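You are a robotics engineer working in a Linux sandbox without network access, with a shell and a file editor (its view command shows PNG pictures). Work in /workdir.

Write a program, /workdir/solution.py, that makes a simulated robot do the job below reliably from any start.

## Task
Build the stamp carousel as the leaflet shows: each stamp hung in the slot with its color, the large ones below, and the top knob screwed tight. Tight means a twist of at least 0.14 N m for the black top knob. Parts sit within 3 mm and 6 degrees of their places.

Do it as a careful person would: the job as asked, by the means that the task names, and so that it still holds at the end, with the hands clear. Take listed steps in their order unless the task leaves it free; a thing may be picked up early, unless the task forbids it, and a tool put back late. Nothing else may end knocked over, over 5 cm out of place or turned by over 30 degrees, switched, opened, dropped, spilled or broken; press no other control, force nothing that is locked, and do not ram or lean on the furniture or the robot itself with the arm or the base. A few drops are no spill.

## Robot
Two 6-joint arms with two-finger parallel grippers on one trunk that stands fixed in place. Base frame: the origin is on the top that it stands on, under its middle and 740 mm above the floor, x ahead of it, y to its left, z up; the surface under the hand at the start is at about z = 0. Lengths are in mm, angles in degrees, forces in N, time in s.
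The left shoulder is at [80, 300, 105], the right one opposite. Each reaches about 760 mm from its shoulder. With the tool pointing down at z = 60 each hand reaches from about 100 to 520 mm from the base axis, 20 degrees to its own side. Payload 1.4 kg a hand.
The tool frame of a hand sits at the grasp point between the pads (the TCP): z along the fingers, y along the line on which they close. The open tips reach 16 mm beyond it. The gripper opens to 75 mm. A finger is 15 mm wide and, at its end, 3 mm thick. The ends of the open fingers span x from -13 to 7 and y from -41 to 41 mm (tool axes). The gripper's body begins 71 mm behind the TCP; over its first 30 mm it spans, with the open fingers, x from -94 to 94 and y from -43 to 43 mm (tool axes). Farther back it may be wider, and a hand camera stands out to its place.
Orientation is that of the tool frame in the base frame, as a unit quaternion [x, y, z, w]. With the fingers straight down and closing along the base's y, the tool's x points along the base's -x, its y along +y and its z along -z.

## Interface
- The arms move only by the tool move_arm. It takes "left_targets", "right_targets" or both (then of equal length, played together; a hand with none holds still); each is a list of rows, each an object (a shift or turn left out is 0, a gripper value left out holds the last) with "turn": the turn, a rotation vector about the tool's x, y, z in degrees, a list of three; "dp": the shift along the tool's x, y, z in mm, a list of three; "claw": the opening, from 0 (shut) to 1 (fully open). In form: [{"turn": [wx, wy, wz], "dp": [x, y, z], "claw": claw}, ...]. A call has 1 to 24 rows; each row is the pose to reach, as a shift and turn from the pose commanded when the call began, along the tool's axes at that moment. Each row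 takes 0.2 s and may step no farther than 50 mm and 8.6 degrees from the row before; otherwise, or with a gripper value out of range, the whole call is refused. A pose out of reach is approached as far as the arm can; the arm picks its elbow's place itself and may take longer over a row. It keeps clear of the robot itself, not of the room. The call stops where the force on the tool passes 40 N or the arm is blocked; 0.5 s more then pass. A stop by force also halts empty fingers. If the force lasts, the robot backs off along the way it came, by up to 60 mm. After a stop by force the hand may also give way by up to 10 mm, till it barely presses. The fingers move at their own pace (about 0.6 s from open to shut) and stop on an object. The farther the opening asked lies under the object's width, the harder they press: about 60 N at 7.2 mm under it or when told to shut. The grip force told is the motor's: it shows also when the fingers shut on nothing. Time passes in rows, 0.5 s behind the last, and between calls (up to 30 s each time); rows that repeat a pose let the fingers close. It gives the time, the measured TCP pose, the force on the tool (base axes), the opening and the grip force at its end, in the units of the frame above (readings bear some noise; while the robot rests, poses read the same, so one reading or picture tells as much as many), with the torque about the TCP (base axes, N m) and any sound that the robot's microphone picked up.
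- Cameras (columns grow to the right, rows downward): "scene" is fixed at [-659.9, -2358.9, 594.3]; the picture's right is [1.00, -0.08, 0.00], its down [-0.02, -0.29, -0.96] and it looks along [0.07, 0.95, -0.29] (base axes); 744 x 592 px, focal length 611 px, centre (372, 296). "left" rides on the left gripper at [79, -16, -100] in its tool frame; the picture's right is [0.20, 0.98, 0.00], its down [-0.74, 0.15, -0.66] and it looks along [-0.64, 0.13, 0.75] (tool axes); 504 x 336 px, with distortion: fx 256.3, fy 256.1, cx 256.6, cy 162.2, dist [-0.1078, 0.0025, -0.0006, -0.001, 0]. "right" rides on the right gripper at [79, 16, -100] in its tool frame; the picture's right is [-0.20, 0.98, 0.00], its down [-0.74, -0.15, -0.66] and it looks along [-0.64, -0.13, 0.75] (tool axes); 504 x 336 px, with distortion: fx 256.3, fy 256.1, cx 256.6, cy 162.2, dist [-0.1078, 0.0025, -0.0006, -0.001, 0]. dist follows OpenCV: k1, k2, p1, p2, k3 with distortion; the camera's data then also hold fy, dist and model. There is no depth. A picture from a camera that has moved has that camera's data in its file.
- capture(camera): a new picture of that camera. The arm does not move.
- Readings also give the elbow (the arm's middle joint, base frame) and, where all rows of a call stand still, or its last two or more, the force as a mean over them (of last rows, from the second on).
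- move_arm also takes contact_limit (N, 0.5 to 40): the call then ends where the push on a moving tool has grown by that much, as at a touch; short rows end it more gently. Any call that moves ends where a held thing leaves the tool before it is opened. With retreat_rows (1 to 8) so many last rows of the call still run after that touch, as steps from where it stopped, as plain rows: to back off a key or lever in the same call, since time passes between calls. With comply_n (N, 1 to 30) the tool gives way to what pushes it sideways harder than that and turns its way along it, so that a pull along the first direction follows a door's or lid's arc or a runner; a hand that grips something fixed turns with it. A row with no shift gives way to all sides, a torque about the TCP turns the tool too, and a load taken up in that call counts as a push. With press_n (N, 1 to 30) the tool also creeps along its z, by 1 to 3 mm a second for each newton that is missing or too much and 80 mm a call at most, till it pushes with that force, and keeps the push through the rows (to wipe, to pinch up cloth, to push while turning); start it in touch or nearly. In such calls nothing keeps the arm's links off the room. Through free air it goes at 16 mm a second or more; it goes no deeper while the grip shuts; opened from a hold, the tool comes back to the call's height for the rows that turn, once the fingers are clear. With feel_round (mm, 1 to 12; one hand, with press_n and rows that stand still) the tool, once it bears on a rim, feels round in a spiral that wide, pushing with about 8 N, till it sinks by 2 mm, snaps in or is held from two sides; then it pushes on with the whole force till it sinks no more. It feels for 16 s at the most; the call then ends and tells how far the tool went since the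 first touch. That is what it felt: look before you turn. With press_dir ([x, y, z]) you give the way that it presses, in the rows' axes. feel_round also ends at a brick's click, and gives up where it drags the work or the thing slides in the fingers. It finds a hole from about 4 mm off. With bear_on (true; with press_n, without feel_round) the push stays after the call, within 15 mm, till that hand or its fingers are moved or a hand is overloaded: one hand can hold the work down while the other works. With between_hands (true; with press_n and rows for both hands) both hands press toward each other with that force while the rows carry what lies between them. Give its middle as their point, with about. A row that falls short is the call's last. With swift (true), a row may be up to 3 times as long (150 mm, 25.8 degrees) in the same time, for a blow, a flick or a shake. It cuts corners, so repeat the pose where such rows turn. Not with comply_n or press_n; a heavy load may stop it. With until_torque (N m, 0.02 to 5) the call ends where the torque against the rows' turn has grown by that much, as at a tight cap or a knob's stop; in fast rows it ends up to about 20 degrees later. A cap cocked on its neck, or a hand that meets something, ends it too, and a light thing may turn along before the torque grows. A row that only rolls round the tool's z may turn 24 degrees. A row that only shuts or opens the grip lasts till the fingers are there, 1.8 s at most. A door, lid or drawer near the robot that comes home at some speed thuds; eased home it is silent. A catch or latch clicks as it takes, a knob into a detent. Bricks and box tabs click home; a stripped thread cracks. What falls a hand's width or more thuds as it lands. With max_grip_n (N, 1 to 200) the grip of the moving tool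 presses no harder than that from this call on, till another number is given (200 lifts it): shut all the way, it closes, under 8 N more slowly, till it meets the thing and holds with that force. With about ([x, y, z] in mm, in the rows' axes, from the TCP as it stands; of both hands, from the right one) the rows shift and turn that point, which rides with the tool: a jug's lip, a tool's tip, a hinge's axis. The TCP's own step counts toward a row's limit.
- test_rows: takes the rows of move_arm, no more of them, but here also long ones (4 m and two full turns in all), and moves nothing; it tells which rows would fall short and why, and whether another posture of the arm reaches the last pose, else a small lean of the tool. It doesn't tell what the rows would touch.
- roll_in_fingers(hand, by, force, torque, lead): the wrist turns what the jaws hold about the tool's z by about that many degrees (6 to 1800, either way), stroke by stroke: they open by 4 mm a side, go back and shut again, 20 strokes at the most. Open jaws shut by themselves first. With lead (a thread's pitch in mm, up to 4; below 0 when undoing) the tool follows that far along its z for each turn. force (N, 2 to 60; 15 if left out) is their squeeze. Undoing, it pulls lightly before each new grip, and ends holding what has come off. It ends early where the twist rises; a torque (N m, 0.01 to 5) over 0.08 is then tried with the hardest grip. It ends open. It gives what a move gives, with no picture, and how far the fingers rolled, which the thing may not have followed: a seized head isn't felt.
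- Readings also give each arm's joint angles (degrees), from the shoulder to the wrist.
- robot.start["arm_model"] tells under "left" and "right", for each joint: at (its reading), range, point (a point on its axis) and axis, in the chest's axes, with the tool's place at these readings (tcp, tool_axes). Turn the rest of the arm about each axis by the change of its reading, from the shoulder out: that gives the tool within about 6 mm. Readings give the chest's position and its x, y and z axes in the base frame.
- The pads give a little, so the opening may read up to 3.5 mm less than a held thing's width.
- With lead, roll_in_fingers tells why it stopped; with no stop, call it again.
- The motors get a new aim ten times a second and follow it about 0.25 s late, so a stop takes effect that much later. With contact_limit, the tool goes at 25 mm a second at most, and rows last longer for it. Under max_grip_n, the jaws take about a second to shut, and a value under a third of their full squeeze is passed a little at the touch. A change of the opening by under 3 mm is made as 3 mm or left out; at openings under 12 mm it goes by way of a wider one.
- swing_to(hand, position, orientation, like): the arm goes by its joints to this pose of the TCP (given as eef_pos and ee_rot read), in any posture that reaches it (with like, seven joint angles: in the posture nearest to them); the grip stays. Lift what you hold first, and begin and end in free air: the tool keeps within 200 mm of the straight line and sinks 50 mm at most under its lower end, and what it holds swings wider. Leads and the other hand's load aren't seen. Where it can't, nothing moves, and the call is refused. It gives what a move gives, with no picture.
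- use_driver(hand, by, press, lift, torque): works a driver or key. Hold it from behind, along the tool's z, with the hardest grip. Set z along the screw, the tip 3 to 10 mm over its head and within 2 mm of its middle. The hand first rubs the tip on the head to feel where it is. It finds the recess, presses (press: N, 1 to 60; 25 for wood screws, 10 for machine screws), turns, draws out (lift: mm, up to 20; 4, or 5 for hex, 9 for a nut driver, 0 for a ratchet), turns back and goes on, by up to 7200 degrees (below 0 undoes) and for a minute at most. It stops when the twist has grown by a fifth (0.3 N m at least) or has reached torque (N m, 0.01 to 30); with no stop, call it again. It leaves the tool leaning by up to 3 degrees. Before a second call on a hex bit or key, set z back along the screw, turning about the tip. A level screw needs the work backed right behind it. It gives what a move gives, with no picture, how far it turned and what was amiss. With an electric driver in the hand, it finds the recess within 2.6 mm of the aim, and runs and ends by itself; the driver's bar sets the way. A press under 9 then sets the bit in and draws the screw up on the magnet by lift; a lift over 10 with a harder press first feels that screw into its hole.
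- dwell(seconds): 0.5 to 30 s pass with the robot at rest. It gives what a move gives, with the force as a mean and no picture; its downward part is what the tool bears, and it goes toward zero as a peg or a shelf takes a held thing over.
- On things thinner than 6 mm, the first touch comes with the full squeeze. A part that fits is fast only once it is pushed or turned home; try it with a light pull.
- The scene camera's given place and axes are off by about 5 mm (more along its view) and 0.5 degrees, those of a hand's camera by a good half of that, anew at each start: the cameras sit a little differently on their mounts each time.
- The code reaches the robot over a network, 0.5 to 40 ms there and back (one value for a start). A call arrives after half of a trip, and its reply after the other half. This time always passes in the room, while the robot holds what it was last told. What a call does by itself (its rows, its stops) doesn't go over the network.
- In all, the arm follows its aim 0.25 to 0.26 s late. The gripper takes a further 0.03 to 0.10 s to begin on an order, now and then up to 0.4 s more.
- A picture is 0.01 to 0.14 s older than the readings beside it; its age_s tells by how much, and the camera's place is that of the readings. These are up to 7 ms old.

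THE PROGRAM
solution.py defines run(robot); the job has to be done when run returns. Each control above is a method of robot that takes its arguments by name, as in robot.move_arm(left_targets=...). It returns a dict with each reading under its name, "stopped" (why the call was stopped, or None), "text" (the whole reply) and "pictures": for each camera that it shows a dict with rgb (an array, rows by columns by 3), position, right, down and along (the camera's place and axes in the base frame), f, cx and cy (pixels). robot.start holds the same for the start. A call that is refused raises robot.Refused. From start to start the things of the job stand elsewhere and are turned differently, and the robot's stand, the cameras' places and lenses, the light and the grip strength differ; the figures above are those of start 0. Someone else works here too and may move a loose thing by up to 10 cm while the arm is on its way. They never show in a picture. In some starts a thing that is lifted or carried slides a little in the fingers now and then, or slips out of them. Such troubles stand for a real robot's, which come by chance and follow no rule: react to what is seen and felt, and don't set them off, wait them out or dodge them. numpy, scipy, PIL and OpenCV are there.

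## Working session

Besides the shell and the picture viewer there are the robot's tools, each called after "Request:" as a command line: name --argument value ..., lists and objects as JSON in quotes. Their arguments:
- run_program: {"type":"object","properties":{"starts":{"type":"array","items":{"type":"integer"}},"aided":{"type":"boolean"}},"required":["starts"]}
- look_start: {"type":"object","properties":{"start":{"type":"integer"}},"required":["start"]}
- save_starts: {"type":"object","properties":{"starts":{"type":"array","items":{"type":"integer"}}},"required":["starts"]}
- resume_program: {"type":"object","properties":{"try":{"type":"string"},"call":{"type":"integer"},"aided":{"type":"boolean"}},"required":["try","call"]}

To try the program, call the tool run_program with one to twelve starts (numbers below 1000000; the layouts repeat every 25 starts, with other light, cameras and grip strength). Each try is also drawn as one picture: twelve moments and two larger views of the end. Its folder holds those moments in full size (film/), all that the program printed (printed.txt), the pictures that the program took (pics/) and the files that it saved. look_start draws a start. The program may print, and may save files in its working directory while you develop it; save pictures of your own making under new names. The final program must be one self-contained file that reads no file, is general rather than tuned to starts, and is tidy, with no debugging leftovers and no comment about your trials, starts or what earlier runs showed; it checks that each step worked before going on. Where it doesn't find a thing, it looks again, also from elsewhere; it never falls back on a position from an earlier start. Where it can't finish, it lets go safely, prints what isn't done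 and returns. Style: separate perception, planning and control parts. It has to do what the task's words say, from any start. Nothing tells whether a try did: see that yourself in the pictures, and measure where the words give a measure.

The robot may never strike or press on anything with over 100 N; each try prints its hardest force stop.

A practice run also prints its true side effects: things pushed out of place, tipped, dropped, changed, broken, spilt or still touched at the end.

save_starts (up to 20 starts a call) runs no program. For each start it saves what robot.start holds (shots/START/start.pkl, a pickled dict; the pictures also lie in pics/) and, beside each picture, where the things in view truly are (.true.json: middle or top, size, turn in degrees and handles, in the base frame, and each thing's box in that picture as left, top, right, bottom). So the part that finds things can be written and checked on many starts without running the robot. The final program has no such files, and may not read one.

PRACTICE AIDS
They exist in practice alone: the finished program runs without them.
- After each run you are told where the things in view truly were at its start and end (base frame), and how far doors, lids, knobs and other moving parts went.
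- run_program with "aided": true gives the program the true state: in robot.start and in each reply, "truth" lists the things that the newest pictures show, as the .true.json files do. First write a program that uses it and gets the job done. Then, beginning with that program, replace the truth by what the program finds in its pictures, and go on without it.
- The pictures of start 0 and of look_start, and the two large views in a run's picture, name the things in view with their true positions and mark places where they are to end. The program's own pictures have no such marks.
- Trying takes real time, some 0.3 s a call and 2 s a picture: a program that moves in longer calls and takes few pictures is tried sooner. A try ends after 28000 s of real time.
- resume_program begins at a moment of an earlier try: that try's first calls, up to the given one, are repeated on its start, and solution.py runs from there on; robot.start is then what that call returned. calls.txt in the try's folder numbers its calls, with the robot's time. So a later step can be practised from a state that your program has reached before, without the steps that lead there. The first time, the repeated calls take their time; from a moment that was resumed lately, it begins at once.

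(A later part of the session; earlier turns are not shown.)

Request:
run_program --starts '[855,856,861,870,864,868,862,822,854,867,859,873]' --aided true

```text
start 855: the program ran to its end; ended at 1812 s after 921 calls; force stops 0; side effects: none; picture: runs/084_start855/film.png
truly, at the start (base frame, mm): long wooden sleeve middle [170.0, -74.0, 33.0], turned -162.0 degrees; large stamp wheel middle [433.0, 225.0, 15.0], turned -92.0 degrees; large red stamp middle [183.0, 35.0, 32.0], turned -171.0 degrees; large blue stamp middle [11.0, 94.0, 32.0], turned -118.0 degrees; large yellow stamp middle [353.0, 85.0, 32.0], turned -11.0 degrees; large purple stamp middle [257.0, 192.0, 32.0], turned -160.0 degrees; large green stamp middle [249.0, 273.0, 32.0], turned -137.0 degrees; large teal stamp middle [118.0, 137.0, 32.0], turned -50.0 degrees; large orange stamp middle [255.0, 103.0, 32.0], turned 157.0 degrees; short wooden sleeve middle [238.0, -109.0, 23.0], turned -112.0 degrees; small stamp wheel middle [419.0, -278.0, 15.0], turned -95.0 degrees; small black stamp middle [332.0, -133.0, 29.0], turned -37.0 degrees; small orange stamp middle [271.0, -167.0, 29.0], turned 105.0 degrees; small green stamp middle [139.0, -149.0, 29.0], turned -114.0 degrees; small red stamp middle [85.0, -140.0, 29.0], turned 107.0 degrees; small blue stamp middle [453.0, 31.0, 29.0], turned -171.0 degrees
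truly, at the end (base frame, mm): large stamp wheel middle [333.0, -10.0, 98.0], turned -107.0 degrees; large red stamp middle [313.0, -77.0, 75.0], turned -18.0 degrees; large blue stamp middle [366.0, -71.0, 75.0], turned 28.0 degrees; large yellow stamp middle [400.0, -30.0, 75.0], turned 73.0 degrees; large purple stamp middle [394.0, 23.0, 75.0], turned 118.0 degrees; large green stamp middle [353.0, 57.0, 75.0], turned 163.0 degrees; large pink stamp middle [300.0, 52.0, 75.0], turned -151.0 degrees; large teal stamp middle [266.0, 11.0, 75.0], turned -108.0 degrees; large orange stamp middle [271.0, -42.0, 75.0], turned -60.0 degrees; small stamp wheel middle [333.0, -10.0, 173.0], turned -127.0 degrees; small black stamp middle [301.0, -50.0, 153.0], turned -37.0 degrees; small orange stamp middle [353.0, -58.0, 153.0], turned 22.0 degrees; small green stamp middle [384.0, -15.0, 153.0], turned 84.0 degrees; small red stamp middle [364.0, 31.0, 153.0], turned 143.0 degrees; small blue stamp middle [312.0, 37.0, 153.0], turned -158.0 degrees; small yellow stamp middle [282.0, -3.0, 153.0], turned -97.0 degrees
Trying again: stopped in row 7 (left hand): the held thing left the tool; the commanded pose is now the measured one.
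The carousel is built and its knob is tight.
VERDICT 0/-0.6/pu3 0/-0.6/bl1 0/-0.8/bl0 1/-0.8/gr2 -1/-0.5/bl4 -1/-0.1/re0 2/-0.2/or7 -1/0.0/or1 -1/0.2/te6 0/-0.6/re3 0/-0.1/ye2 0/-0.1/gr4 1/0.2/pi5 0/-0.5/ye5
calls 921 pics 199 clock 1812 real 1074 cpu 97

start 856: the program ran to its end; ended at 1973 s after 992 calls; force stops 0; side effects: none; picture: runs/084_start856/film.png
truly, at the start (base frame, mm): long wooden sleeve middle [389.0, -147.0, 33.0], turned -24.0 degrees; large stamp wheel middle [454.0, 260.0, 15.0], turned -80.0 degrees; large red stamp middle [286.0, 144.0, 32.0], turned 24.0 degrees; large blue stamp middle [277.0, 347.0, 32.0], turned 88.0 degrees; large purple stamp middle [188.0, 199.0, 32.0], turned 134.0 degrees; large green stamp middle [417.0, 412.0, 32.0], turned 13.0 degrees; large pink stamp middle [180.0, 258.0, 32.0], turned 84.0 degrees; large orange stamp middle [215.0, 81.0, 32.0], turned -63.0 degrees; short wooden sleeve middle [460.0, 92.0, 23.0], turned 71.0 degrees; small stamp wheel middle [454.0, -294.0, 15.0], turned -5.0 degrees; small black stamp middle [226.0, -165.0, 29.0], turned 141.0 degrees; small orange stamp middle [486.0, -47.0, 29.0], turned -144.0 degrees; small green stamp middle [140.0, -298.0, 29.0], turned -172.0 degrees; small red stamp middle [279.0, -108.0, 29.0], turned 112.0 degrees; small blue stamp middle [159.0, -49.0, 29.0], turned -54.0 degrees; small yellow stamp middle [340.0, -104.0, 29.0], turned -54.0 degrees
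truly, at the end (base frame, mm): long wooden sleeve middle [335.0, -9.0, 51.0], turned -12.0 degrees; large stamp wheel middle [335.0, -9.0, 98.0], turned -47.0 degrees; large red stamp middle [383.0, -60.0, 75.0], turned 44.0 degrees; large blue stamp middle [404.0, -11.0, 75.0], turned 89.0 degrees; large yellow stamp middle [385.0, 38.0, 75.0], turned 133.0 degrees; large purple stamp middle [336.0, 60.0, 75.0], turned 178.0 degrees; large green stamp middle [287.0, 41.0, 75.0], turned -138.0 degrees; large teal stamp middle [285.0, -57.0, 75.0], turned -47.0 degrees; large orange stamp middle [332.0, -78.0, 75.0], turned -2.0 degrees; short wooden sleeve middle [335.0, -8.0, 136.0], turned 63.0 degrees; small stamp wheel middle [335.0, -9.0, 173.0], turned 98.0 degrees; small black stamp middle [328.0, 42.0, 153.0], turned -173.0 degrees; small orange stamp middle [289.0, 11.0, 153.0], turned -112.0 degrees; small green stamp middle [295.0, -40.0, 153.0], turned -53.0 degrees; small red stamp middle [342.0, -59.0, 153.0], turned 8.0 degrees; small blue stamp middle [383.0, -29.0, 153.0], turned 69.0 degrees
Trying again: stopped in row 5 (left hand): the held thing left the tool; the commanded pose is now the measured one.
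Trying again: the small green stamp faces another way.
Trying again: the collar sticks on the post.
The carousel is built and its knob is tight.
VERDICT ?brass collar ?black top knob 0/-1.5/re3 0/-1.0/pu3 -1/-0.5/bl0 1/0.0/re0 0/-1.4/ye2 0/-0.7/te6 -1/0.0/pi5 1/0.0/bl4 0/-1.8/or1 1/-1.0/bl1 -1/-0.7/gr4 1/1.0/ye5 0/-0.9/or7 -1/-1.4/gr2
calls 992 pics 213 clock 1973 real 1104 cpu 113

start 861: the program ran to its end; ended at 1858 s after 925 calls; force stops 0; side effects: none; picture: runs/084_start861/film.png
truly, at the start (base frame, mm): long wooden sleeve middle [504.0, -325.0, 33.0], turned 65.0 degrees; large stamp wheel middle [421.0, 55.0, 15.0], turned -50.0 degrees; large yellow stamp middle [205.0, 153.0, 32.0], turned -178.0 degrees; large purple stamp middle [339.0, 261.0, 32.0], turned 158.0 degrees; large green stamp middle [410.0, 248.0, 32.0], turned -102.0 degrees; large pink stamp middle [65.0, -153.0, 32.0], turned 63.0 degrees; large teal stamp middle [229.0, 264.0, 32.0], turned 41.0 degrees; large orange stamp middle [169.0, -183.0, 32.0], turned -150.0 degrees; short wooden sleeve middle [360.0, -290.0, 23.0], turned -120.0 degrees; small stamp wheel middle [422.0, -456.0, 15.0], turned -175.0 degrees; small black stamp middle [158.0, -392.0, 29.0], turned 109.0 degrees; small orange stamp middle [264.0, -371.0, 29.0], turned -71.0 degrees; small green stamp middle [233.0, -187.0, 29.0], turned 92.0 degrees; small red stamp middle [132.0, -324.0, 29.0], turned -164.0 degrees; small yellow stamp middle [272.0, -279.0, 29.0], turned -169.0 degrees; brass collar middle [438.0, -128.0, 4.0], turned 126.0 degrees
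truly, at the end (base frame, mm): long wooden sleeve middle [331.0, -158.0, 51.0], turned 80.0 degrees; large stamp wheel middle [331.0, -158.0, 98.0], turned 127.0 degrees; large red stamp middle [289.0, -102.0, 75.0], turned -143.0 degrees; large blue stamp middle [262.0, -148.0, 75.0], turned -98.0 degrees; large yellow stamp middle [274.0, -199.0, 75.0], turned -52.0 degrees; large purple stamp middle [321.0, -226.0, 75.0], turned -7.0 degrees; large green stamp middle [372.0, -213.0, 75.0], turned 36.0 degrees; large pink stamp middle [399.0, -166.0, 75.0], turned 82.0 degrees; large teal stamp middle [386.0, -116.0, 75.0], turned 127.0 degrees; large orange stamp middle [340.0, -89.0, 75.0], turned 173.0 degrees; short wooden sleeve middle [330.0, -157.0, 136.0], turned -138.0 degrees; small stamp wheel middle [330.0, -158.0, 173.0], turned 89.0 degrees; small black stamp middle [332.0, -106.0, 153.0], turned 179.0 degrees; small orange stamp middle [287.0, -131.0, 153.0], turned -121.0 degrees; small green stamp middle [286.0, -182.0, 153.0], turned -62.0 degrees; small red stamp middle [330.0, -209.0, 153.0], turned -1.0 degrees
Trying again: the small green stamp faces another way.
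Trying again: the large wheel is not where it was.
The carousel is built and its knob is tight.
VERDICT !brass collar [   7. -208. -188.] !black top knob [ 149.  -113.  -196.5] 0/-0.1/bl4 0/0.0/re0 0/-0.3/bl1 0/-1.0/re3 0/0.0/bl0 -1/-1.4/gr4 0/1.3/ye5 0/-1.2/or1 0/-1.5/pi5 1/-1.3/pu3 0/-0.8/te6 1/0.2/ye2 1/-0.4/or7 -1/-1.9/gr2
calls 925 pics 204 clock 1858 real 1075 cpu 96

start 870: the program ran to its end; ended at 1719 s after 881 calls; force stops 0; side effects: none; picture: runs/084_start870/film.png
truly, at the start (base frame, mm): long wooden sleeve middle [493.0, -46.0, 33.0], turned -76.0 degrees; large stamp wheel middle [421.0, 227.0, 15.0], turned -14.0 degrees; large blue stamp middle [362.0, 399.0, 32.0], turned -59.0 degrees; large yellow stamp middle [272.0, 303.0, 32.0], turned -138.0 degrees; large purple stamp middle [230.0, 139.0, 32.0], turned -84.0 degrees; large green stamp middle [211.0, 352.0, 32.0], turned 82.0 degrees; large pink stamp middle [376.0, 479.0, 32.0], turned -13.0 degrees; large teal stamp middle [185.0, 227.0, 32.0], turned 72.0 degrees; large orange stamp middle [177.0, 418.0, 32.0], turned 142.0 degrees; short wooden sleeve middle [440.0, -5.0, 23.0], turned 113.0 degrees; small stamp wheel middle [445.0, -218.0, 15.0], turned -76.0 degrees; small black stamp middle [199.0, -245.0, 29.0], turned 6.0 degrees; small orange stamp middle [157.0, 133.0, 29.0], turned 136.0 degrees; small green stamp middle [474.0, 86.0, 29.0], turned 127.0 degrees; small red stamp middle [224.0, 12.0, 29.0], turned 7.0 degrees; small blue stamp middle [186.0, -205.0, 29.0], turned 154.0 degrees
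truly, at the end (base frame, mm): large stamp wheel middle [335.0, 43.0, 98.0], turned 56.0 degrees; large blue stamp middle [322.0, 111.0, 75.0], turned -169.0 degrees; large yellow stamp middle [277.0, 81.0, 75.0], turned -124.0 degrees; large green stamp middle [296.0, -15.0, 75.0], turned -35.0 degrees; large pink stamp middle [348.0, -26.0, 75.0], turned 10.0 degrees; large teal stamp middle [392.0, 4.0, 75.0], turned 56.0 degrees; large orange stamp middle [403.0, 56.0, 75.0], turned 101.0 degrees; small stamp wheel middle [335.0, 43.0, 173.0], turned -13.0 degrees; small black stamp middle [385.0, 32.0, 153.0], turned 77.0 degrees; small orange stamp middle [370.0, 81.0, 153.0], turned 137.0 degrees; small green stamp middle [320.0, 92.0, 153.0], turned -163.0 degrees; small red stamp middle [285.0, 56.0, 153.0], turned -102.0 degrees; small blue stamp middle [300.0, 6.0, 153.0], turned -43.0 degrees; small yellow stamp middle [350.0, -6.0, 153.0], turned 16.0 degrees; brass collar middle [335.0, 43.0, 192.0], turned -6.0 degrees; black top knob middle [335.0, 43.0, 212.0], turned 60.0 degrees
The carousel is built and its knob is tight.
VERDICT ?black top knob 0/-0.8/gr2 0/-0.8/bl0 0/-0.0/re0 0/-0.8/bl1 0/-0.9/te6 0/-0.7/ye2 0/-0.3/or1 1/-0.3/re3 0/-0.8/pu3 0/-1.1/bl4 -1/-0.1/gr4 -1/0.2/pi5 -1/-0.8/ye5 0/-0.8/or7
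calls 881 pics 190 clock 1719 real 1006 cpu 80

start 864: the program ran to its end; ended at 2488 s after 1282 calls; force stops 0; side effects: none; picture: runs/084_start864/film.png
truly, at the start (base frame, mm): long wooden sleeve middle [246.0, 126.0, 33.0], turned -109.0 degrees; large stamp wheel middle [391.0, 299.0, 15.0], turned -47.0 degrees; large red stamp middle [218.0, 245.0, 32.0], turned -170.0 degrees; large blue stamp middle [214.0, 506.0, 32.0], turned 30.0 degrees; large yellow stamp middle [165.0, 146.0, 32.0], turned -77.0 degrees; large purple stamp middle [121.0, 71.0, 32.0], turned 108.0 degrees; large pink stamp middle [241.0, 71.0, 32.0], turned 83.0 degrees; large orange stamp middle [442.0, 127.0, 32.0], turned -86.0 degrees; short wooden sleeve middle [212.0, -263.0, 23.0], turned -20.0 degrees; small stamp wheel middle [394.0, -192.0, 15.0], turned -32.0 degrees; small orange stamp middle [207.0, -202.0, 29.0], turned 172.0 degrees; small green stamp middle [159.0, -319.0, 29.0], turned 121.0 degrees; small red stamp middle [152.0, 14.0, 29.0], turned -111.0 degrees; small blue stamp middle [518.0, 32.0, 29.0], turned -141.0 degrees; small yellow stamp middle [267.0, -296.0, 29.0], turned -171.0 degrees; black top knob middle [448.0, 28.0, 15.0], turned -45.0 degrees
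truly, at the end (base frame, mm): long wooden sleeve middle [335.0, 37.0, 51.0], turned -153.0 degrees; large stamp wheel middle [334.0, 38.0, 98.0], turned -50.0 degrees; large red stamp middle [378.0, -16.0, 75.0], turned 40.0 degrees; large blue stamp middle [403.0, 31.0, 75.0], turned 85.0 degrees; large yellow stamp middle [387.0, 83.0, 75.0], turned 129.0 degrees; large purple stamp middle [341.0, 108.0, 75.0], turned 173.0 degrees; large green stamp middle [290.0, 91.0, 75.0], turned -140.0 degrees; large pink stamp middle [265.0, 43.0, 75.0], turned -96.0 degrees; large teal stamp middle [281.0, -8.0, 75.0], turned -50.0 degrees; large orange stamp middle [328.0, -31.0, 75.0], turned -4.0 degrees; small stamp wheel middle [334.0, 37.0, 173.0], turned 0.0 degrees; small black stamp middle [385.0, 36.0, 153.0], turned 91.0 degrees; small orange stamp middle [359.0, 82.0, 153.0], turned 152.0 degrees; small green stamp middle [307.0, 81.0, 153.0], turned -150.0 degrees; small red stamp middle [283.0, 37.0, 153.0], turned -90.0 degrees; small blue stamp middle [307.0, -8.0, 153.0], turned -30.0 degrees
Trying again: stopped in row 5 (left hand): the held thing left the tool; the commanded pose is now the measured one.
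Trying again: stopped in row 6 (left hand): the held thing left the tool; the commanded pose is now the measured one.
Trying again: the fingers did not get round the small blue stamp.
The carousel is built and its knob is tight.
VERDICT !brass collar [ -75. -159. -188.] !black top knob [ 114.   -10.  -196.5] 0/-0.6/bl1 0/-0.4/gr2 0/-0.3/re0 0/-1.1/gr4 0/0.5/bl4 -1/-0.8/pi5 0/0.2/te6 -1/-0.5/ye2 1/-0.7/or7 1/-1.0/bl6 -2/0.3/pu3 0/-1.0/re3 1/1.5/ye5 2/-0.5/or1
calls 1282 pics 244 clock 2488 real 1468 cpu 200

start 868: the program ran to its end; ended at 1852 s after 926 calls; force stops 0; side effects: none; picture: runs/084_start868/film.png
truly, at the start (base frame, mm): long wooden sleeve middle [494.0, -18.0, 33.0], turned 83.0 degrees; large stamp wheel middle [446.0, 266.0, 15.0], turned -65.0 degrees; large red stamp middle [226.0, 216.0, 32.0], turned -119.0 degrees; large blue stamp middle [281.0, 469.0, 32.0], turned 15.0 degrees; large yellow stamp middle [139.0, 10.0, 32.0], turned 31.0 degrees; large purple stamp middle [447.0, 118.0, 32.0], turned -7.0 degrees; large green stamp middle [197.0, 380.0, 32.0], turned -59.0 degrees; large pink stamp middle [220.0, 128.0, 32.0], turned -105.0 degrees; large teal stamp middle [147.0, 156.0, 32.0], turned -119.0 degrees; large orange stamp middle [269.0, 373.0, 32.0], turned -60.0 degrees; short wooden sleeve middle [394.0, -92.0, 23.0], turned -11.0 degrees; small stamp wheel middle [420.0, -254.0, 15.0], turned -86.0 degrees; small black stamp middle [460.0, 31.0, 29.0], turned -150.0 degrees; small orange stamp middle [175.0, -227.0, 29.0], turned -6.0 degrees; small green stamp middle [156.0, -277.0, 29.0], turned -104.0 degrees; small red stamp middle [197.0, 45.0, 29.0], turned 30.0 degrees
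truly, at the end (base frame, mm): large stamp wheel middle [334.0, 42.0, 98.0], turned 148.0 degrees; large red stamp middle [275.0, 78.0, 75.0], turned -122.0 degrees; large blue stamp middle [267.0, 25.0, 75.0], turned -77.0 degrees; large yellow stamp middle [298.0, -18.0, 75.0], turned -31.0 degrees; large purple stamp middle [350.0, -26.0, 75.0], turned 14.0 degrees; large green stamp middle [393.0, 6.0, 75.0], turned 59.0 degrees; large pink stamp middle [402.0, 59.0, 75.0], turned 103.0 degrees; large orange stamp middle [318.0, 110.0, 75.0], turned -166.0 degrees; short wooden sleeve middle [336.0, 42.0, 136.0], turned 50.0 degrees; small stamp wheel middle [335.0, 42.0, 173.0], turned 136.0 degrees; small black stamp middle [299.0, 77.0, 153.0], turned -136.0 degrees; small orange stamp middle [286.0, 27.0, 153.0], turned -74.0 degrees; small green stamp middle [324.0, -9.0, 153.0], turned -16.0 degrees; small red stamp middle [373.0, 6.0, 153.0], turned 44.0 degrees; small blue stamp middle [385.0, 55.0, 153.0], turned 105.0 degrees; small yellow stamp middle [349.0, 91.0, 153.0], turned 167.0 degrees
Trying again: stopped in row 6 (right hand): the held thing left the tool; the commanded pose is now the measured one.
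The carousel is built and its knob is tight.
VERDICT ?brass collar ?black top knob 1/-0.1/or7 -2/0.2/gr2 0/0.1/pi5 0/-0.9/bl1 1/-0.1/pu3 -2/0.3/re3 1/-0.9/te6 -1/-0.3/bl4 1/-0.9/gr4 1/-1.0/ye5 0/-0.8/or1 1/-0.0/ye2 0/-0.9/re0 -2/-1.8/bl0
calls 926 pics 197 clock 1852 real 1049 cpu 83

start 862: the program ran to its end; ended at 2023 s after 1002 calls; force stops 0; side effects: none; picture: runs/084_start862/film.png
truly, at the start (base frame, mm): long wooden sleeve middle [500.0, 153.0, 33.0], turned 14.0 degrees; large stamp wheel middle [356.0, 382.0, 15.0], turned -5.0 degrees; large red stamp middle [235.0, 226.0, 32.0], turned -107.0 degrees; large yellow stamp middle [149.0, 32.0, 32.0], turned -24.0 degrees; large green stamp middle [212.0, 420.0, 32.0], turned -94.0 degrees; large pink stamp middle [269.0, 563.0, 32.0], turned 17.0 degrees; large teal stamp middle [141.0, 527.0, 32.0], turned 36.0 degrees; large orange stamp middle [454.0, 37.0, 32.0], turned -57.0 degrees; short wooden sleeve middle [299.0, 236.0, 23.0], turned -169.0 degrees; small stamp wheel middle [414.0, -107.0, 15.0], turned -130.0 degrees; small black stamp middle [262.0, -112.0, 29.0], turned 142.0 degrees; small orange stamp middle [213.0, 151.0, 29.0], turned -104.0 degrees; small green stamp middle [215.0, 78.0, 29.0], turned 29.0 degrees; small red stamp middle [207.0, 7.0, 29.0], turned 117.0 degrees; small blue stamp middle [97.0, -149.0, 29.0], turned 74.0 degrees; brass collar middle [227.0, 477.0, 4.0], turned 148.0 degrees
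truly, at the end (base frame, mm): large stamp wheel middle [336.0, 140.0, 98.0], turned -97.0 degrees; large red stamp middle [327.0, 71.0, 75.0], turned -5.0 degrees; large blue stamp middle [378.0, 85.0, 75.0], turned 41.0 degrees; large green stamp middle [344.0, 209.0, 75.0], turned 174.0 degrees; large pink stamp middle [292.0, 194.0, 75.0], turned -142.0 degrees; large teal stamp middle [267.0, 149.0, 75.0], turned -95.0 degrees; large orange stamp middle [281.0, 97.0, 75.0], turned -52.0 degrees; small stamp wheel middle [335.0, 140.0, 173.0], turned -5.0 degrees; small black stamp middle [387.0, 135.0, 153.0], turned 86.0 degrees; small orange stamp middle [365.0, 181.0, 153.0], turned 146.0 degrees; small green stamp middle [313.0, 187.0, 153.0], turned -153.0 degrees; small red stamp middle [284.0, 144.0, 153.0], turned -96.0 degrees; small blue stamp middle [305.0, 98.0, 153.0], turned -34.0 degrees; small yellow stamp middle [357.0, 93.0, 153.0], turned 26.0 degrees; brass collar middle [335.0, 140.0, 192.0], turned 47.0 degrees; black top knob middle [335.0, 140.0, 212.0], turned 28.0 degrees
Trying again: the hand would come too near the robot's body.
Trying again: the fingers did not get round the small orange stamp.
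Trying again: the collar is not where it was.
The carousel is built and its knob is tight.
VERDICT !brass collar [-109.  337. -188.] ?black top knob 2/-0.4/re0 1/0.2/bl0 -1/-0.8/re3 1/-0.5/gr4 -3/-0.6/ye2 2/-0.1/gr2 2/-0.4/te6 1/-1.0/pu3 1/-1.2/or1 3/-0.8/bl1 0/-0.2/or7 0/-0.3/pi5 !small yellow stamp -2/37.1/ye5 1/-0.4/bl4
calls 1002 pics 211 clock 2023 real 1113 cpu 98

start 822: the program ran to its end; ended at 1752 s after 891 calls; force stops 0; side effects: none; picture: runs/084_start822/film.png
truly, at the start (base frame, mm): long wooden sleeve middle [491.0, 51.0, 33.0], turned -157.0 degrees; large stamp wheel middle [450.0, 475.0, 15.0], turned -70.0 degrees; large red stamp middle [175.0, 524.0, 32.0], turned -144.0 degrees; large blue stamp middle [292.0, 466.0, 32.0], turned -36.0 degrees; large yellow stamp middle [286.0, 585.0, 32.0], turned -124.0 degrees; large purple stamp middle [217.0, 455.0, 32.0], turned -14.0 degrees; large green stamp middle [295.0, 359.0, 32.0], turned 84.0 degrees; large pink stamp middle [238.0, 526.0, 32.0], turned 14.0 degrees; large teal stamp middle [119.0, 644.0, 32.0], turned -140.0 degrees; large orange stamp middle [24.0, 443.0, 32.0], turned 106.0 degrees; small stamp wheel middle [363.0, -8.0, 15.0], turned 178.0 degrees; small black stamp middle [142.0, 171.0, 29.0], turned -150.0 degrees; small orange stamp middle [501.0, 285.0, 29.0], turned -116.0 degrees; small green stamp middle [154.0, 374.0, 29.0], turned 96.0 degrees; small blue stamp middle [445.0, 263.0, 29.0], turned 71.0 degrees; small yellow stamp middle [451.0, 105.0, 29.0], turned -142.0 degrees
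truly, at the end (base frame, mm): large stamp wheel middle [335.0, 241.0, 98.0], turned 154.0 degrees; large red stamp middle [273.0, 271.0, 75.0], turned -115.0 degrees; large yellow stamp middle [304.0, 177.0, 75.0], turned -24.0 degrees; large purple stamp middle [358.0, 175.0, 75.0], turned 19.0 degrees; large green stamp middle [397.0, 211.0, 75.0], turned 68.0 degrees; large pink stamp middle [400.0, 264.0, 75.0], turned 111.0 degrees; large orange stamp middle [311.0, 306.0, 75.0], turned -161.0 degrees; short wooden sleeve middle [335.0, 240.0, 136.0], turned 120.0 degrees; small stamp wheel middle [335.0, 240.0, 173.0], turned 167.0 degrees; small black stamp middle [285.0, 252.0, 153.0], turned -103.0 degrees; small orange stamp middle [300.0, 203.0, 153.0], turned -43.0 degrees; small green stamp middle [350.0, 190.0, 153.0], turned 19.0 degrees; small red stamp middle [386.0, 228.0, 153.0], turned 77.0 degrees; small blue stamp middle [371.0, 278.0, 153.0], turned 137.0 degrees; small yellow stamp middle [320.0, 289.0, 153.0], turned -163.0 degrees; brass collar middle [335.0, 240.0, 192.0], turned -53.0 degrees
Trying again: the small wheel is not where it was.
The carousel is built and its knob is tight.
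VERDICT !brass collar [ -75. -276. -188.] ?black top knob 0/0.3/bl4 0/-1.1/or1 0/0.4/re3 1/-0.6/te6 0/-0.6/bl0 0/-0.7/or7 1/-1.1/re0 2/0.2/gr2 4/-1.1/gr4 0/-0.1/bl1 0/-0.1/pu3 2/-1.1/pi5 0/-0.8/ye5 2/1.1/ye2
calls 891 pics 193 clock 1752 real 1040 cpu 81

start 854: the program ran to its end; ended at 1862 s after 934 calls; force stops 0; side effects: none; picture: runs/084_start854/film.png
truly, at the start (base frame, mm): long wooden sleeve middle [462.0, -169.0, 33.0], turned 41.0 degrees; large stamp wheel middle [421.0, 36.0, 15.0], turned 179.0 degrees; large red stamp middle [288.0, -16.0, 32.0], turned -158.0 degrees; large blue stamp middle [205.0, 187.0, 32.0], turned 130.0 degrees; large yellow stamp middle [472.0, 219.0, 32.0], turned 43.0 degrees; large purple stamp middle [203.0, -147.0, 32.0], turned -19.0 degrees; large pink stamp middle [370.0, 310.0, 32.0], turned 166.0 degrees; large teal stamp middle [196.0, 100.0, 32.0], turned 152.0 degrees; large orange stamp middle [160.0, 270.0, 32.0], turned 92.0 degrees; short wooden sleeve middle [244.0, -234.0, 23.0], turned -19.0 degrees; small stamp wheel middle [402.0, -424.0, 15.0], turned 90.0 degrees; small black stamp middle [208.0, -412.0, 29.0], turned 29.0 degrees; small orange stamp middle [195.0, -229.0, 29.0], turned 113.0 degrees; small green stamp middle [170.0, -367.0, 29.0], turned 18.0 degrees; small blue stamp middle [227.0, -331.0, 29.0], turned 176.0 degrees; small yellow stamp middle [400.0, -309.0, 29.0], turned -18.0 degrees
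truly, at the end (base frame, mm): long wooden sleeve middle [332.0, -160.0, 51.0], turned 39.0 degrees; large stamp wheel middle [332.0, -160.0, 98.0], turned 89.0 degrees; large red stamp middle [333.0, -89.0, 75.0], turned 179.0 degrees; large blue stamp middle [285.0, -110.0, 75.0], turned -135.0 degrees; large yellow stamp middle [263.0, -159.0, 75.0], turned -91.0 degrees; large purple stamp middle [283.0, -208.0, 75.0], turned -46.0 degrees; large green stamp middle [332.0, -229.0, 75.0], turned -1.0 degrees; large pink stamp middle [382.0, -211.0, 75.0], turned 45.0 degrees; large teal stamp middle [403.0, -161.0, 75.0], turned 90.0 degrees; short wooden sleeve middle [332.0, -160.0, 136.0], turned 80.0 degrees; small stamp wheel middle [332.0, -160.0, 173.0], turned -7.0 degrees; small black stamp middle [383.0, -166.0, 153.0], turned 83.0 degrees; small orange stamp middle [364.0, -120.0, 153.0], turned 143.0 degrees; small green stamp middle [312.0, -113.0, 153.0], turned -158.0 degrees; small red stamp middle [281.0, -154.0, 153.0], turned -98.0 degrees; small blue stamp middle [301.0, -201.0, 153.0], turned -38.0 degrees
Trying again: the short sleeve sticks on the post.
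The carousel is built and its knob is tight.
VERDICT !brass collar [ 149.   60. -188.] ?black top knob -1/-0.6/re3 1/1.0/te6 0/1.0/re0 -1/-0.9/gr2 1/0.0/or7 0/-0.8/or1 -1/-0.6/bl4 0/-1.4/pu3 0/-0.6/bl0 1/-1.4/bl1 0/-1.0/gr4 1/1.4/pi5 !small yellow stamp 162/63.0/ye0 0/-1.0/ye2
calls 934 pics 198 clock 1862 real 1091 cpu 87

start 867: the program ran to its end; ended at 1888 s after 957 calls; force stops 0; side effects: none; picture: runs/084_start867/film.png
truly, at the start (base frame, mm): long wooden sleeve middle [456.0, -45.0, 33.0], turned 65.0 degrees; large stamp wheel middle [384.0, 153.0, 15.0], turned -90.0 degrees; large blue stamp middle [242.0, 276.0, 32.0], turned 24.0 degrees; large yellow stamp middle [455.0, 356.0, 32.0], turned -108.0 degrees; large purple stamp middle [189.0, 204.0, 32.0], turned 103.0 degrees; large green stamp middle [420.0, 32.0, 32.0], turned -174.0 degrees; large pink stamp middle [137.0, 9.0, 32.0], turned -162.0 degrees; large teal stamp middle [362.0, -203.0, 32.0], turned -150.0 degrees; large orange stamp middle [120.0, -62.0, 32.0], turned 81.0 degrees; short wooden sleeve middle [492.0, 4.0, 23.0], turned 19.0 degrees; small stamp wheel middle [424.0, -313.0, 15.0], turned 180.0 degrees; small black stamp middle [226.0, -366.0, 29.0], turned -178.0 degrees; small orange stamp middle [428.0, -146.0, 29.0], turned -29.0 degrees; small green stamp middle [154.0, -247.0, 29.0], turned -16.0 degrees; small red stamp middle [396.0, -422.0, 29.0], turned 154.0 degrees; small yellow stamp middle [262.0, -213.0, 29.0], turned -135.0 degrees
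truly, at the end (base frame, mm): long wooden sleeve middle [335.0, -59.0, 51.0], turned 53.0 degrees; large stamp wheel middle [334.0, -59.0, 98.0], turned -171.0 degrees; large red stamp middle [266.0, -70.0, 75.0], turned -82.0 degrees; large blue stamp middle [294.0, -116.0, 75.0], turned -36.0 degrees; large yellow stamp middle [345.0, -128.0, 75.0], turned 8.0 degrees; large purple stamp middle [390.0, -101.0, 75.0], turned 55.0 degrees; large green stamp middle [403.0, -49.0, 75.0], turned 99.0 degrees; large teal stamp middle [323.0, 9.0, 75.0], turned -172.0 degrees; large orange stamp middle [278.0, -19.0, 75.0], turned -127.0 degrees; short wooden sleeve middle [335.0, -59.0, 136.0], turned -16.0 degrees; small stamp wheel middle [334.0, -59.0, 173.0], turned 158.0 degrees; small black stamp middle [287.0, -39.0, 153.0], turned -111.0 degrees; small orange stamp middle [294.0, -90.0, 153.0], turned -51.0 degrees; small green stamp middle [341.0, -110.0, 153.0], turned 8.0 degrees; small red stamp middle [382.0, -78.0, 153.0], turned 69.0 degrees; small blue stamp middle [375.0, -28.0, 153.0], turned 128.0 degrees
Trying again: the large green stamp faces another way.
Trying again: the small orange stamp faces another way.
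The carousel is built and its knob is tight.
VERDICT ?brass collar !black top knob [-186.   174.  -196.5] -1/-1.1/te6 0/-0.5/gr2 0/-0.3/gr4 0/-1.4/pi5 0/-0.4/bl1 0/-0.6/bl4 1/-0.9/bl0 1/-1.4/or1 1/0.0/pu3 1/-0.4/re3 -1/-1.1/re0 !small yellow stamp 15/138.4/ye5 -1/-1.2/or7 -1/-0.1/ye2
calls 957 pics 207 clock 1888 real 1081 cpu 102

start 859: the program ran to its end; ended at 2077 s after 961 calls; force stops 0; side effects: none; picture: runs/084_start859/film.png
truly, at the start (base frame, mm): long wooden sleeve middle [463.0, 63.0, 33.0], turned -177.0 degrees; large stamp wheel middle [411.0, 439.0, 15.0], turned -10.0 degrees; large red stamp middle [449.0, 238.0, 32.0], turned 23.0 degrees; large blue stamp middle [203.0, 539.0, 32.0], turned 123.0 degrees; large yellow stamp middle [248.0, -16.0, 32.0], turned -12.0 degrees; large purple stamp middle [79.0, 426.0, 32.0], turned -159.0 degrees; large green stamp middle [180.0, 175.0, 32.0], turned 136.0 degrees; large teal stamp middle [310.0, 275.0, 32.0], turned 110.0 degrees; large orange stamp middle [174.0, 270.0, 32.0], turned 80.0 degrees; short wooden sleeve middle [378.0, 50.0, 23.0], turned 96.0 degrees; small stamp wheel middle [429.0, -57.0, 15.0], turned 89.0 degrees; small black stamp middle [371.0, -194.0, 29.0], turned 82.0 degrees; small green stamp middle [52.0, -83.0, 29.0], turned 123.0 degrees; small red stamp middle [183.0, -84.0, 29.0], turned 157.0 degrees; small yellow stamp middle [505.0, 131.0, 29.0], turned 73.0 degrees; black top knob middle [161.0, 80.0, 15.0], turned -49.0 degrees
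truly, at the end (base frame, mm): large stamp wheel middle [335.0, 140.0, 98.0], turned -175.0 degrees; large red stamp middle [265.0, 134.0, 75.0], turned -84.0 degrees; large blue stamp middle [290.0, 88.0, 75.0], turned -41.0 degrees; large pink stamp middle [379.0, 193.0, 75.0], turned 140.0 degrees; large teal stamp middle [328.0, 209.0, 75.0], turned -174.0 degrees; large orange stamp middle [281.0, 184.0, 75.0], turned -131.0 degrees; short wooden sleeve middle [334.0, 140.0, 136.0], turned 177.0 degrees; small stamp wheel middle [336.0, 140.0, 173.0], turned -63.0 degrees; small black stamp middle [360.0, 95.0, 153.0], turned 29.0 degrees; small orange stamp middle [387.0, 138.0, 153.0], turned 89.0 degrees; small green stamp middle [364.0, 184.0, 153.0], turned 147.0 degrees; small red stamp middle [312.0, 186.0, 153.0], turned -152.0 degrees; small blue stamp middle [285.0, 143.0, 153.0], turned -91.0 degrees; small yellow stamp middle [309.0, 97.0, 153.0], turned -36.0 degrees; brass collar middle [229.0, 0.0, 13.0], turned 87.0 degrees; black top knob middle [161.0, 80.0, 15.0], turned -49.0 degrees
Trying again: stopped in row 5 (left hand): the held thing left the tool; the commanded pose is now the measured one.
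Trying again: the large yellow stamp is not where it was.
Trying again: stopped in row 6 (left hand): the held thing left the tool; the commanded pose is now the measured one.
Trying again: the collar was not found.
Trying again: the collar was not found.
Stopping: the collar could not be fitted.
Not done: knob not fitted, collar not fitted, knob not tight.
VERDICT !brass collar [-106. -140. -179.] !black top knob [-174.   -60.  -196.5] -1/-0.8/gr4 1/0.3/re0 0/0.2/gr2 2/-0.9/bl4 -3/-1.2/ye5 2/-1.0/bl0 -1/-1.1/pu3 0/-1.1/pi5 1/-0.6/te6 -1/-0.3/or7 -1/-1.2/bl1 1/-0.1/re3 2/-1.0/or1 0/1.3/ye2
calls 961 pics 242 clock 2077 real 1098 cpu 192

start 873: the program ran to its end; ended at 2104 s after 1041 calls; force stops 0; side effects: none; picture: runs/084_start873/film.png
truly, at the start (base frame, mm): long wooden sleeve middle [325.0, -161.0, 33.0], turned -18.0 degrees; large stamp wheel middle [457.0, 261.0, 15.0], turned -84.0 degrees; large blue stamp middle [356.0, 117.0, 32.0], turned 155.0 degrees; large yellow stamp middle [450.0, -81.0, 32.0], turned -155.0 degrees; large purple stamp middle [414.0, 422.0, 32.0], turned 74.0 degrees; large teal stamp middle [142.0, 43.0, 32.0], turned 125.0 degrees; large orange stamp middle [251.0, 344.0, 32.0], turned 94.0 degrees; small stamp wheel middle [447.0, -251.0, 15.0], turned -74.0 degrees; small black stamp middle [61.0, -68.0, 29.0], turned -130.0 degrees; small orange stamp middle [247.0, -140.0, 29.0], turned -107.0 degrees; small green stamp middle [327.0, -103.0, 29.0], turned 136.0 degrees; small red stamp middle [476.0, -2.0, 29.0], turned 100.0 degrees; small blue stamp middle [446.0, 55.0, 29.0], turned -3.0 degrees; small yellow stamp middle [219.0, -272.0, 29.0], turned -47.0 degrees; black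 top knob middle [211.0, 86.0, 15.0], turned 33.0 degrees; binder front cover middle [465.0, -446.0, 16.0], turned 0.0 degrees
truly, at the end (base frame, mm): long wooden sleeve middle [335.0, -10.0, 51.0], turned -13.0 degrees; large stamp wheel middle [335.0, -10.0, 98.0], turned 138.0 degrees; large red stamp middle [284.0, 37.0, 75.0], turned -133.0 degrees; large blue stamp middle [265.0, -14.0, 75.0], turned -87.0 degrees; large yellow stamp middle [288.0, -61.0, 75.0], turned -42.0 degrees; large purple stamp middle [340.0, -79.0, 75.0], turned 3.0 degrees; large green stamp middle [386.0, -56.0, 75.0], turned 47.0 degrees; large pink stamp middle [405.0, -6.0, 75.0], turned 93.0 degrees; large orange stamp middle [330.0, 61.0, 75.0], turned -177.0 degrees; short wooden sleeve middle [336.0, -10.0, 136.0], turned -38.0 degrees; small stamp wheel middle [335.0, -10.0, 173.0], turned -156.0 degrees; small black stamp middle [289.0, -32.0, 153.0], turned -67.0 degrees; small orange stamp middle [329.0, -61.0, 153.0], turned -5.0 degrees; small green stamp middle [378.0, -40.0, 153.0], turned 54.0 degrees; small red stamp middle [382.0, 10.0, 153.0], turned 115.0 degrees; small blue stamp middle [339.0, 41.0, 153.0], turned 172.0 degrees
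Trying again: the long sleeve sticks on the post.
The carousel is built and its knob is tight.
VERDICT !black top knob [-124.    96.  -196.5] -1/-1.3/gr4 0/0.4/gr2 0/0.1/pi5 1/0.1/te6 0/-0.8/pu3 -2/-0.8/bl4 0/1.2/or7 0/-0.6/ye2 -1/-1.0/bl0 -1/-0.6/re0 0/0.1/bl1 -1/-1.2/ye5 1/-0.9/re3 1/-0.6/or1
calls 1041 pics 218 clock 2104 real 1199 cpu 115
```

```bash
cd /workdir && grep -n "collar" runs/084_start859/trace.txt | cut -c1-170 | sed -n 3,30p; for r in 856 854 873; do echo == $r; grep -B12 -A14 "sticks on" runs/084_start$r/trace.txt | cut -c1-150; done
```

```text
421:[779 p177 1686s] POST left collar cost 0.2 tilt 25 way 0 ang 0.0 [  0.   0. 188.]
426:[782 p177 1690s] SEARCH collar
427:[791 p180 1710s]   refind collar (220, 0.7) False [0. 0.] 0 label 0.0 lean 0 None
428:[803 p183 1741s]   refind collar (220, 0.7) False [0. 0.] 0 label 0.0 lean 0 None
430:[805 p184 1746s]   refind collar (240, 0.66) False [0. 0.] 0 label 0.0 lean 0 None
432:[807 p185 1749s]   refind collar (240, 0.66) False [0. 0.] 0 label 0.0 lean 0 None
434:[809 p186 1751s]   refind collar (240, 0.66) False [0. 0.] 0 label 0.0 lean 0 None
436:[811 p187 1754s]   refind collar (240, 0.66) False [0. 0.] 0 label 0.0 lean 0 None
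438:[813 p188 1756s]   refind collar (240, 0.66) False [0. 0.] 0 label 0.0 lean 0 None
440:[815 p189 1758s]   refind collar (240, 0.66) False [0. 0.] 0 label 0.0 lean 0 None
442:[817 p190 1760s]   refind collar (240, 0.66) False [0. 0.] 0 label 0.0 lean 0 None
443:[869 p209 1867s] round 32 ['left', 'right'] [('large wheel', array([331. , 139.8])), ('small wheel', array([331.3, 140.9])), ('foot', array([330. , 140.1])), ('knob',
444:[869 p209 1867s]   refind collar (500, 0.66) False [0. 0.] 0 label 0.0 lean 0 None
445:[869 p209 1867s]   TROUBLE the collar was not found
446:[869 p209 1867s] SEARCH collar
447:[880 p212 1901s]   refind collar (220, 0.7) False [0. 0.] 0 label 0.0 lean 0 90
448:[892 p215 1932s]   refind collar (220, 0.7) False [0. 0.] 0 label 0.0 lean 0 90
450:[894 p216 1939s]   refind collar (240, 0.66) False [0. 0.] 0 label 0.0 lean 0 90
452:[896 p217 1942s]   refind collar (240, 0.66) False [0. 0.] 0 label 0.0 lean 0 90
454:[898 p218 1944s]   refind collar (240, 0.66) False [0. 0.] 0 label 0.0 lean 0 90
456:[900 p219 1947s]   refind collar (240, 0.66) False [0. 0.] 0 label 0.0 lean 0 90
458:[902 p220 1950s]   refind collar (240, 0.66) False [0. 0.] 0 label 0.0 lean 0 90
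460:[904 p221 1952s]   refind collar (240, 0.66) False [0. 0.] 0 label 0.0 lean 0 90
462:[906 p222 1954s]   refind collar (240, 0.66) False [0. 0.] 0 label 0.0 lean 0 90
463:[958 p241 2063s] round 32 ['left', 'right'] [('large wheel', array([331. , 139.9])), ('small wheel', array([331.3, 140.9])), ('foot', array([330. , 140.1])), ('knob',
464:[958 p241 2063s]   refind collar (500, 0.66) False [0. 0.] 0 label 0.0 lean 0 90
465:[958 p241 2063s]   TROUBLE the collar was not found
== 856
[697 p174 1382s]   hung True blue sup 0.72 n 169 x10 [-0.3  0.5  0.2 -0.5  0.4  1.3] TRUE yaw 1 out -0.7
[697 p174 1382s] AUDITED []
[697 p174 1382s] TAKE right collar cost 0.5 tilt 33 way 0 ang 0.0 [102.1  71.9   0. ]
[701 p175 1389s]   seen sup 0.86 n 90 x1 [-1.8 -0.3  0.2  0.   0.   0.2] label 0.0
[704 p175 1395s]   width 26.8
[706 p176 1396s]   held True sup 0.94 n 65 x1 [-0.  -1.1 -0.2 -0.   0.6 -1.1] label 0.0 
[706 p176 1396s] POST right collar cost 0.3 tilt 33 way 0 ang 0.0 [  0.   0. 188.]
[709 p177 1404s]   held True sup 1.00 n 65 x1 [-0.  -0.2  0.1 -0.3  0.2  0.3] label 0.0 
[711 p177 1412s]   tapped in [ -0.9   1.  199.2]
[714 p177 1417s]   caught True [ -0.5   1.2 201.2]
[720 p177 1433s]   lowered [ -0.8   1.6 200.5] 188.0
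[721 p178 1433s]   held True sup 0.94 n 65 x1 [ 0.1  0.1  0.2  0.3 -0.4 -0.9] label 0.0 
[722 p178 1435s]   TROUBLE the collar sticks on the post
[722 p178 1435s] POST right collar cost 0.3 tilt 33 way 0 ang 0.0 [  0.   0. 188.]
[724 p179 1439s]   held True sup 0.89 n 65 x1 [ 0.   0.3 -0.2  1.1  0.1 -0. ] label 0.0 
[727 p179 1448s]   tapped in [ -0.8   0.3 198.4]
[730 p179 1452s]   caught True [ -0.1   0.  199.2]
[731 p179 1455s]   lowered [ -0.   -0.4 190.5] 188.0
[732 p180 1455s]   held True sup 0.69 n 68 x7 [ 0.1 -0.6 -0.1 -2.6 -1.5  0.1] label 0.0 
[732 p180 1455s]   release at [ -0.4  -0.9 190.5]
[734 p181 1456s]   threaded True sup 0.70 n 92 x1 [ -0.4  -0.9 187.6]
[735 p181 1457s] TAKE right knob cost 1.5 tilt 40 way 0 ang 0.0 [ 336.2 -310.2    0. ]
[739 p182 1465s]   seen sup 0.94 n 102 x1 [ 0.9  0.9 -1.   0.   0.   0.2] label 0.0
[742 p182 1471s]   width 28.4
[744 p183 1473s]   held True sup 0.98 n 64 x1 [-0.4 -0.1  1.3 -0.8 -0.5 -0.6] label 0.0 
[744 p183 1473s] POST right knob cost 2.1 tilt 39 way 0 ang 0.0 [  0.   0. 196.]
[747 p184 1481s]   held True sup 0.84 n 63 x1 [ 0.2  0.1  0.1 -0.1 -1.2 -0.9] label 0.0 
== 854
[423 p110 850s]   hung True pink sup 0.76 n 216 x10 [ 0.2 -0.9  0.2 -0.3 -0.1  0.8] TRUE yaw 1 out 0.7
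[423 p110 850s] AUDITED []
[423 p110 850s] TAKE right short sleeve cost 0.1 tilt 33 way 0 ang 0.0 [185.5 -70.1   0. ]
[428 p111 861s]   seen sup 0.97 n 136 x1 [-0.5 -0.5  0.1  0.   0.   0.8] label 0.0
[431 p111 866s]   width 20.0
[433 p112 868s]   held True sup 0.92 n 84 x1 [-0.6  0.9  0.8  0.4 -1.9  3. ] label 0.0 
[433 p112 868s] POST right short sleeve cost 0.1 tilt 32 way 0 ang 0.0 [  0.   0. 113.]
[435 p113 872s]   held True sup 0.91 n 85 x1 [ 0.6  0.  -0.7 -0.1  0.9  4.1] label 0.0 
[437 p113 880s]   tapped in [ -1.4   0.2 199. ]
[440 p113 885s]   caught True [ -1.2   1.  198.9]
[446 p113 902s]   lowered [ -0.2   0.1 201. ] 113.0
[447 p114 902s]   held True sup 0.93 n 86 x1 [-0.2 -0.1 -0.  -0.3  0.6  0.4] label 0.0 
[448 p114 904s]   TROUBLE the short sleeve sticks on the post
[448 p114 904s] POST right short sleeve cost 0.1 tilt 33 way 0 ang 0.0 [  0.   0. 113.]
[450 p115 907s]   held True sup 0.95 n 86 x1 [-0.1 -0.1 -0.  -0.3  0.3 -1.7] label 0.0 
[452 p115 915s]   tapped in [ -1.5   0.3 199.5]
[455 p115 919s]   caught True [ -0.5   0.2 199.1]
[460 p115 934s]   lowered [ -1.2   0.5 113.4] 113.0
[461 p116 934s]   held True sup 0.79 n 86 x7 [-2.4  0.2  0.6  0.   4.  -3. ] label 0.0 
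[461 p116 934s]   release at [ -2.9  -1.2 114. ]
[463 p117 935s]   threaded True sup 0.74 n 147 x1 [ -1.4   0.1 113.3]
[464 p117 938s] TAKE right small wheel cost 0.1 tilt 33 way 0 ang 0.0 [ 392.3 -426.8    0. ]
[468 p118 945s]   seen sup 0.98 n 214 x1 [1.7 1.  0.4 0.  0.  0.2] label 0.0
[471 p118 951s]   width 22.0
[473 p119 952s]   held True sup 0.95 n 210 x1 [ 0.8  0.6  0.1  0.1 -0.1 -0. ] label 0.0 
[473 p119 952s] POST right small wheel cost 0.1 tilt 33 way 0 ang 0.0 [  0.   0. 158.]
[476 p120 959s]   held True sup 0.92 n 210 x1 [ 0.   0.   0.  -0.1  0.   0. ] label 0.0 
== 873
[108 p39 245s] SURVEY large wheel[461. 257.]5/0.0 small wheel[ 444. -255.]-15/0.0 foot[335. -12.]1/0.0 long sleeve[ 322. -163.]0/0.0 knob[212.  86.]-1
[108 p39 245s]   refind foot (40, 0.8) True [-0.1 -0.1] -1 label 0.0 lean 0 None
[108 p39 245s] TAKE right long sleeve cost 0.7 tilt 60 way 0 ang 0.0 [ 322.3 -163.     0. ]
[112 p40 257s]   seen sup 0.90 n 97 x1 [-0.8 -0.1 -0.2  0.   0.  -0.2] label 0.0
[115 p40 262s]   width 21.1
[117 p41 264s]   held True sup 0.97 n 108 x1 [ 0.7  0.4  0.2  0.5 -1.2 -0.4] label 0.0 
[117 p41 264s] POST right long sleeve cost 0.7 tilt 59 way 0 ang 0.0 [ 0.  0. 18.]
[119 p42 270s]   held True sup 0.95 n 108 x1 [-0.1  0.1  0.1  0.2 -0.2 -2.2] label 0.0 
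[121 p42 277s]   tapped in [ -0.1  -0.9 199.8]
[124 p42 281s]   caught True [ -0.3   0.5 197.3]
[131 p42 302s]   lowered [ -2.3   1.1 159.5] 18.0
[132 p43 302s]   held True sup 0.92 n 108 x1 [-0.4 -0.3 -0.  -0.2  0.2  3.4] label 0.0 
[133 p43 304s]   TROUBLE the long sleeve sticks on the post
[133 p43 304s] POST right long sleeve cost 0.9 tilt 59 way 0 ang 0.0 [ 0.  0. 18.]
[136 p44 310s]   held True sup 1.00 n 108 x1 [ 0.   0.  -0.  -0.   0.3 -3.3] label 0.0 
[138 p44 318s]   tapped in [ -1.4   0.2 200.4]
[141 p44 323s]   caught True [  0.4  -1.  201.3]
[146 p44 339s]   lowered [ 1.2 -1.  19. ] 18.0
[147 p45 339s]   held True sup 0.94 n 108 x1 [ 0.   0.  -0.   0.  -0.3 -0.1] label 0.0 
[147 p45 339s]   release at [ 1.2 -1.  19. ]
[149 p46 340s]   threaded True sup 0.95 n 160 x1 [ 0.3 -0.6 18.7]
[150 p46 343s] TAKE right small green stamp cost 4.5 tilt 25 way 0 ang 0.0 [ 325.1 -105.3    0. ]
[154 p47 356s]   seen sup 0.86 n 149 x10 [-0.1 -0.4  0.1  0.   0.  -0.5] label 18.5
[157 p47 361s]   width 17.7
[159 p48 363s]   held True sup 0.88 n 144 x1 [-0.4 -0.   0.2  0.9  0.7  0.1] label 20.0 yawerr -1 lean 1/1
[159 p48 363s] TABLE right small green stamp cost 4.5 tilt 26 way 0 ang 0.0 [215.  173.1   0. ]
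[161 p49 370s]   held True sup 0.79 n 152 x15 [ 0.2  0.1  0.1 -0.4 -0.2  1.6] label 21.1 yawerr 1 lean 1/1
```

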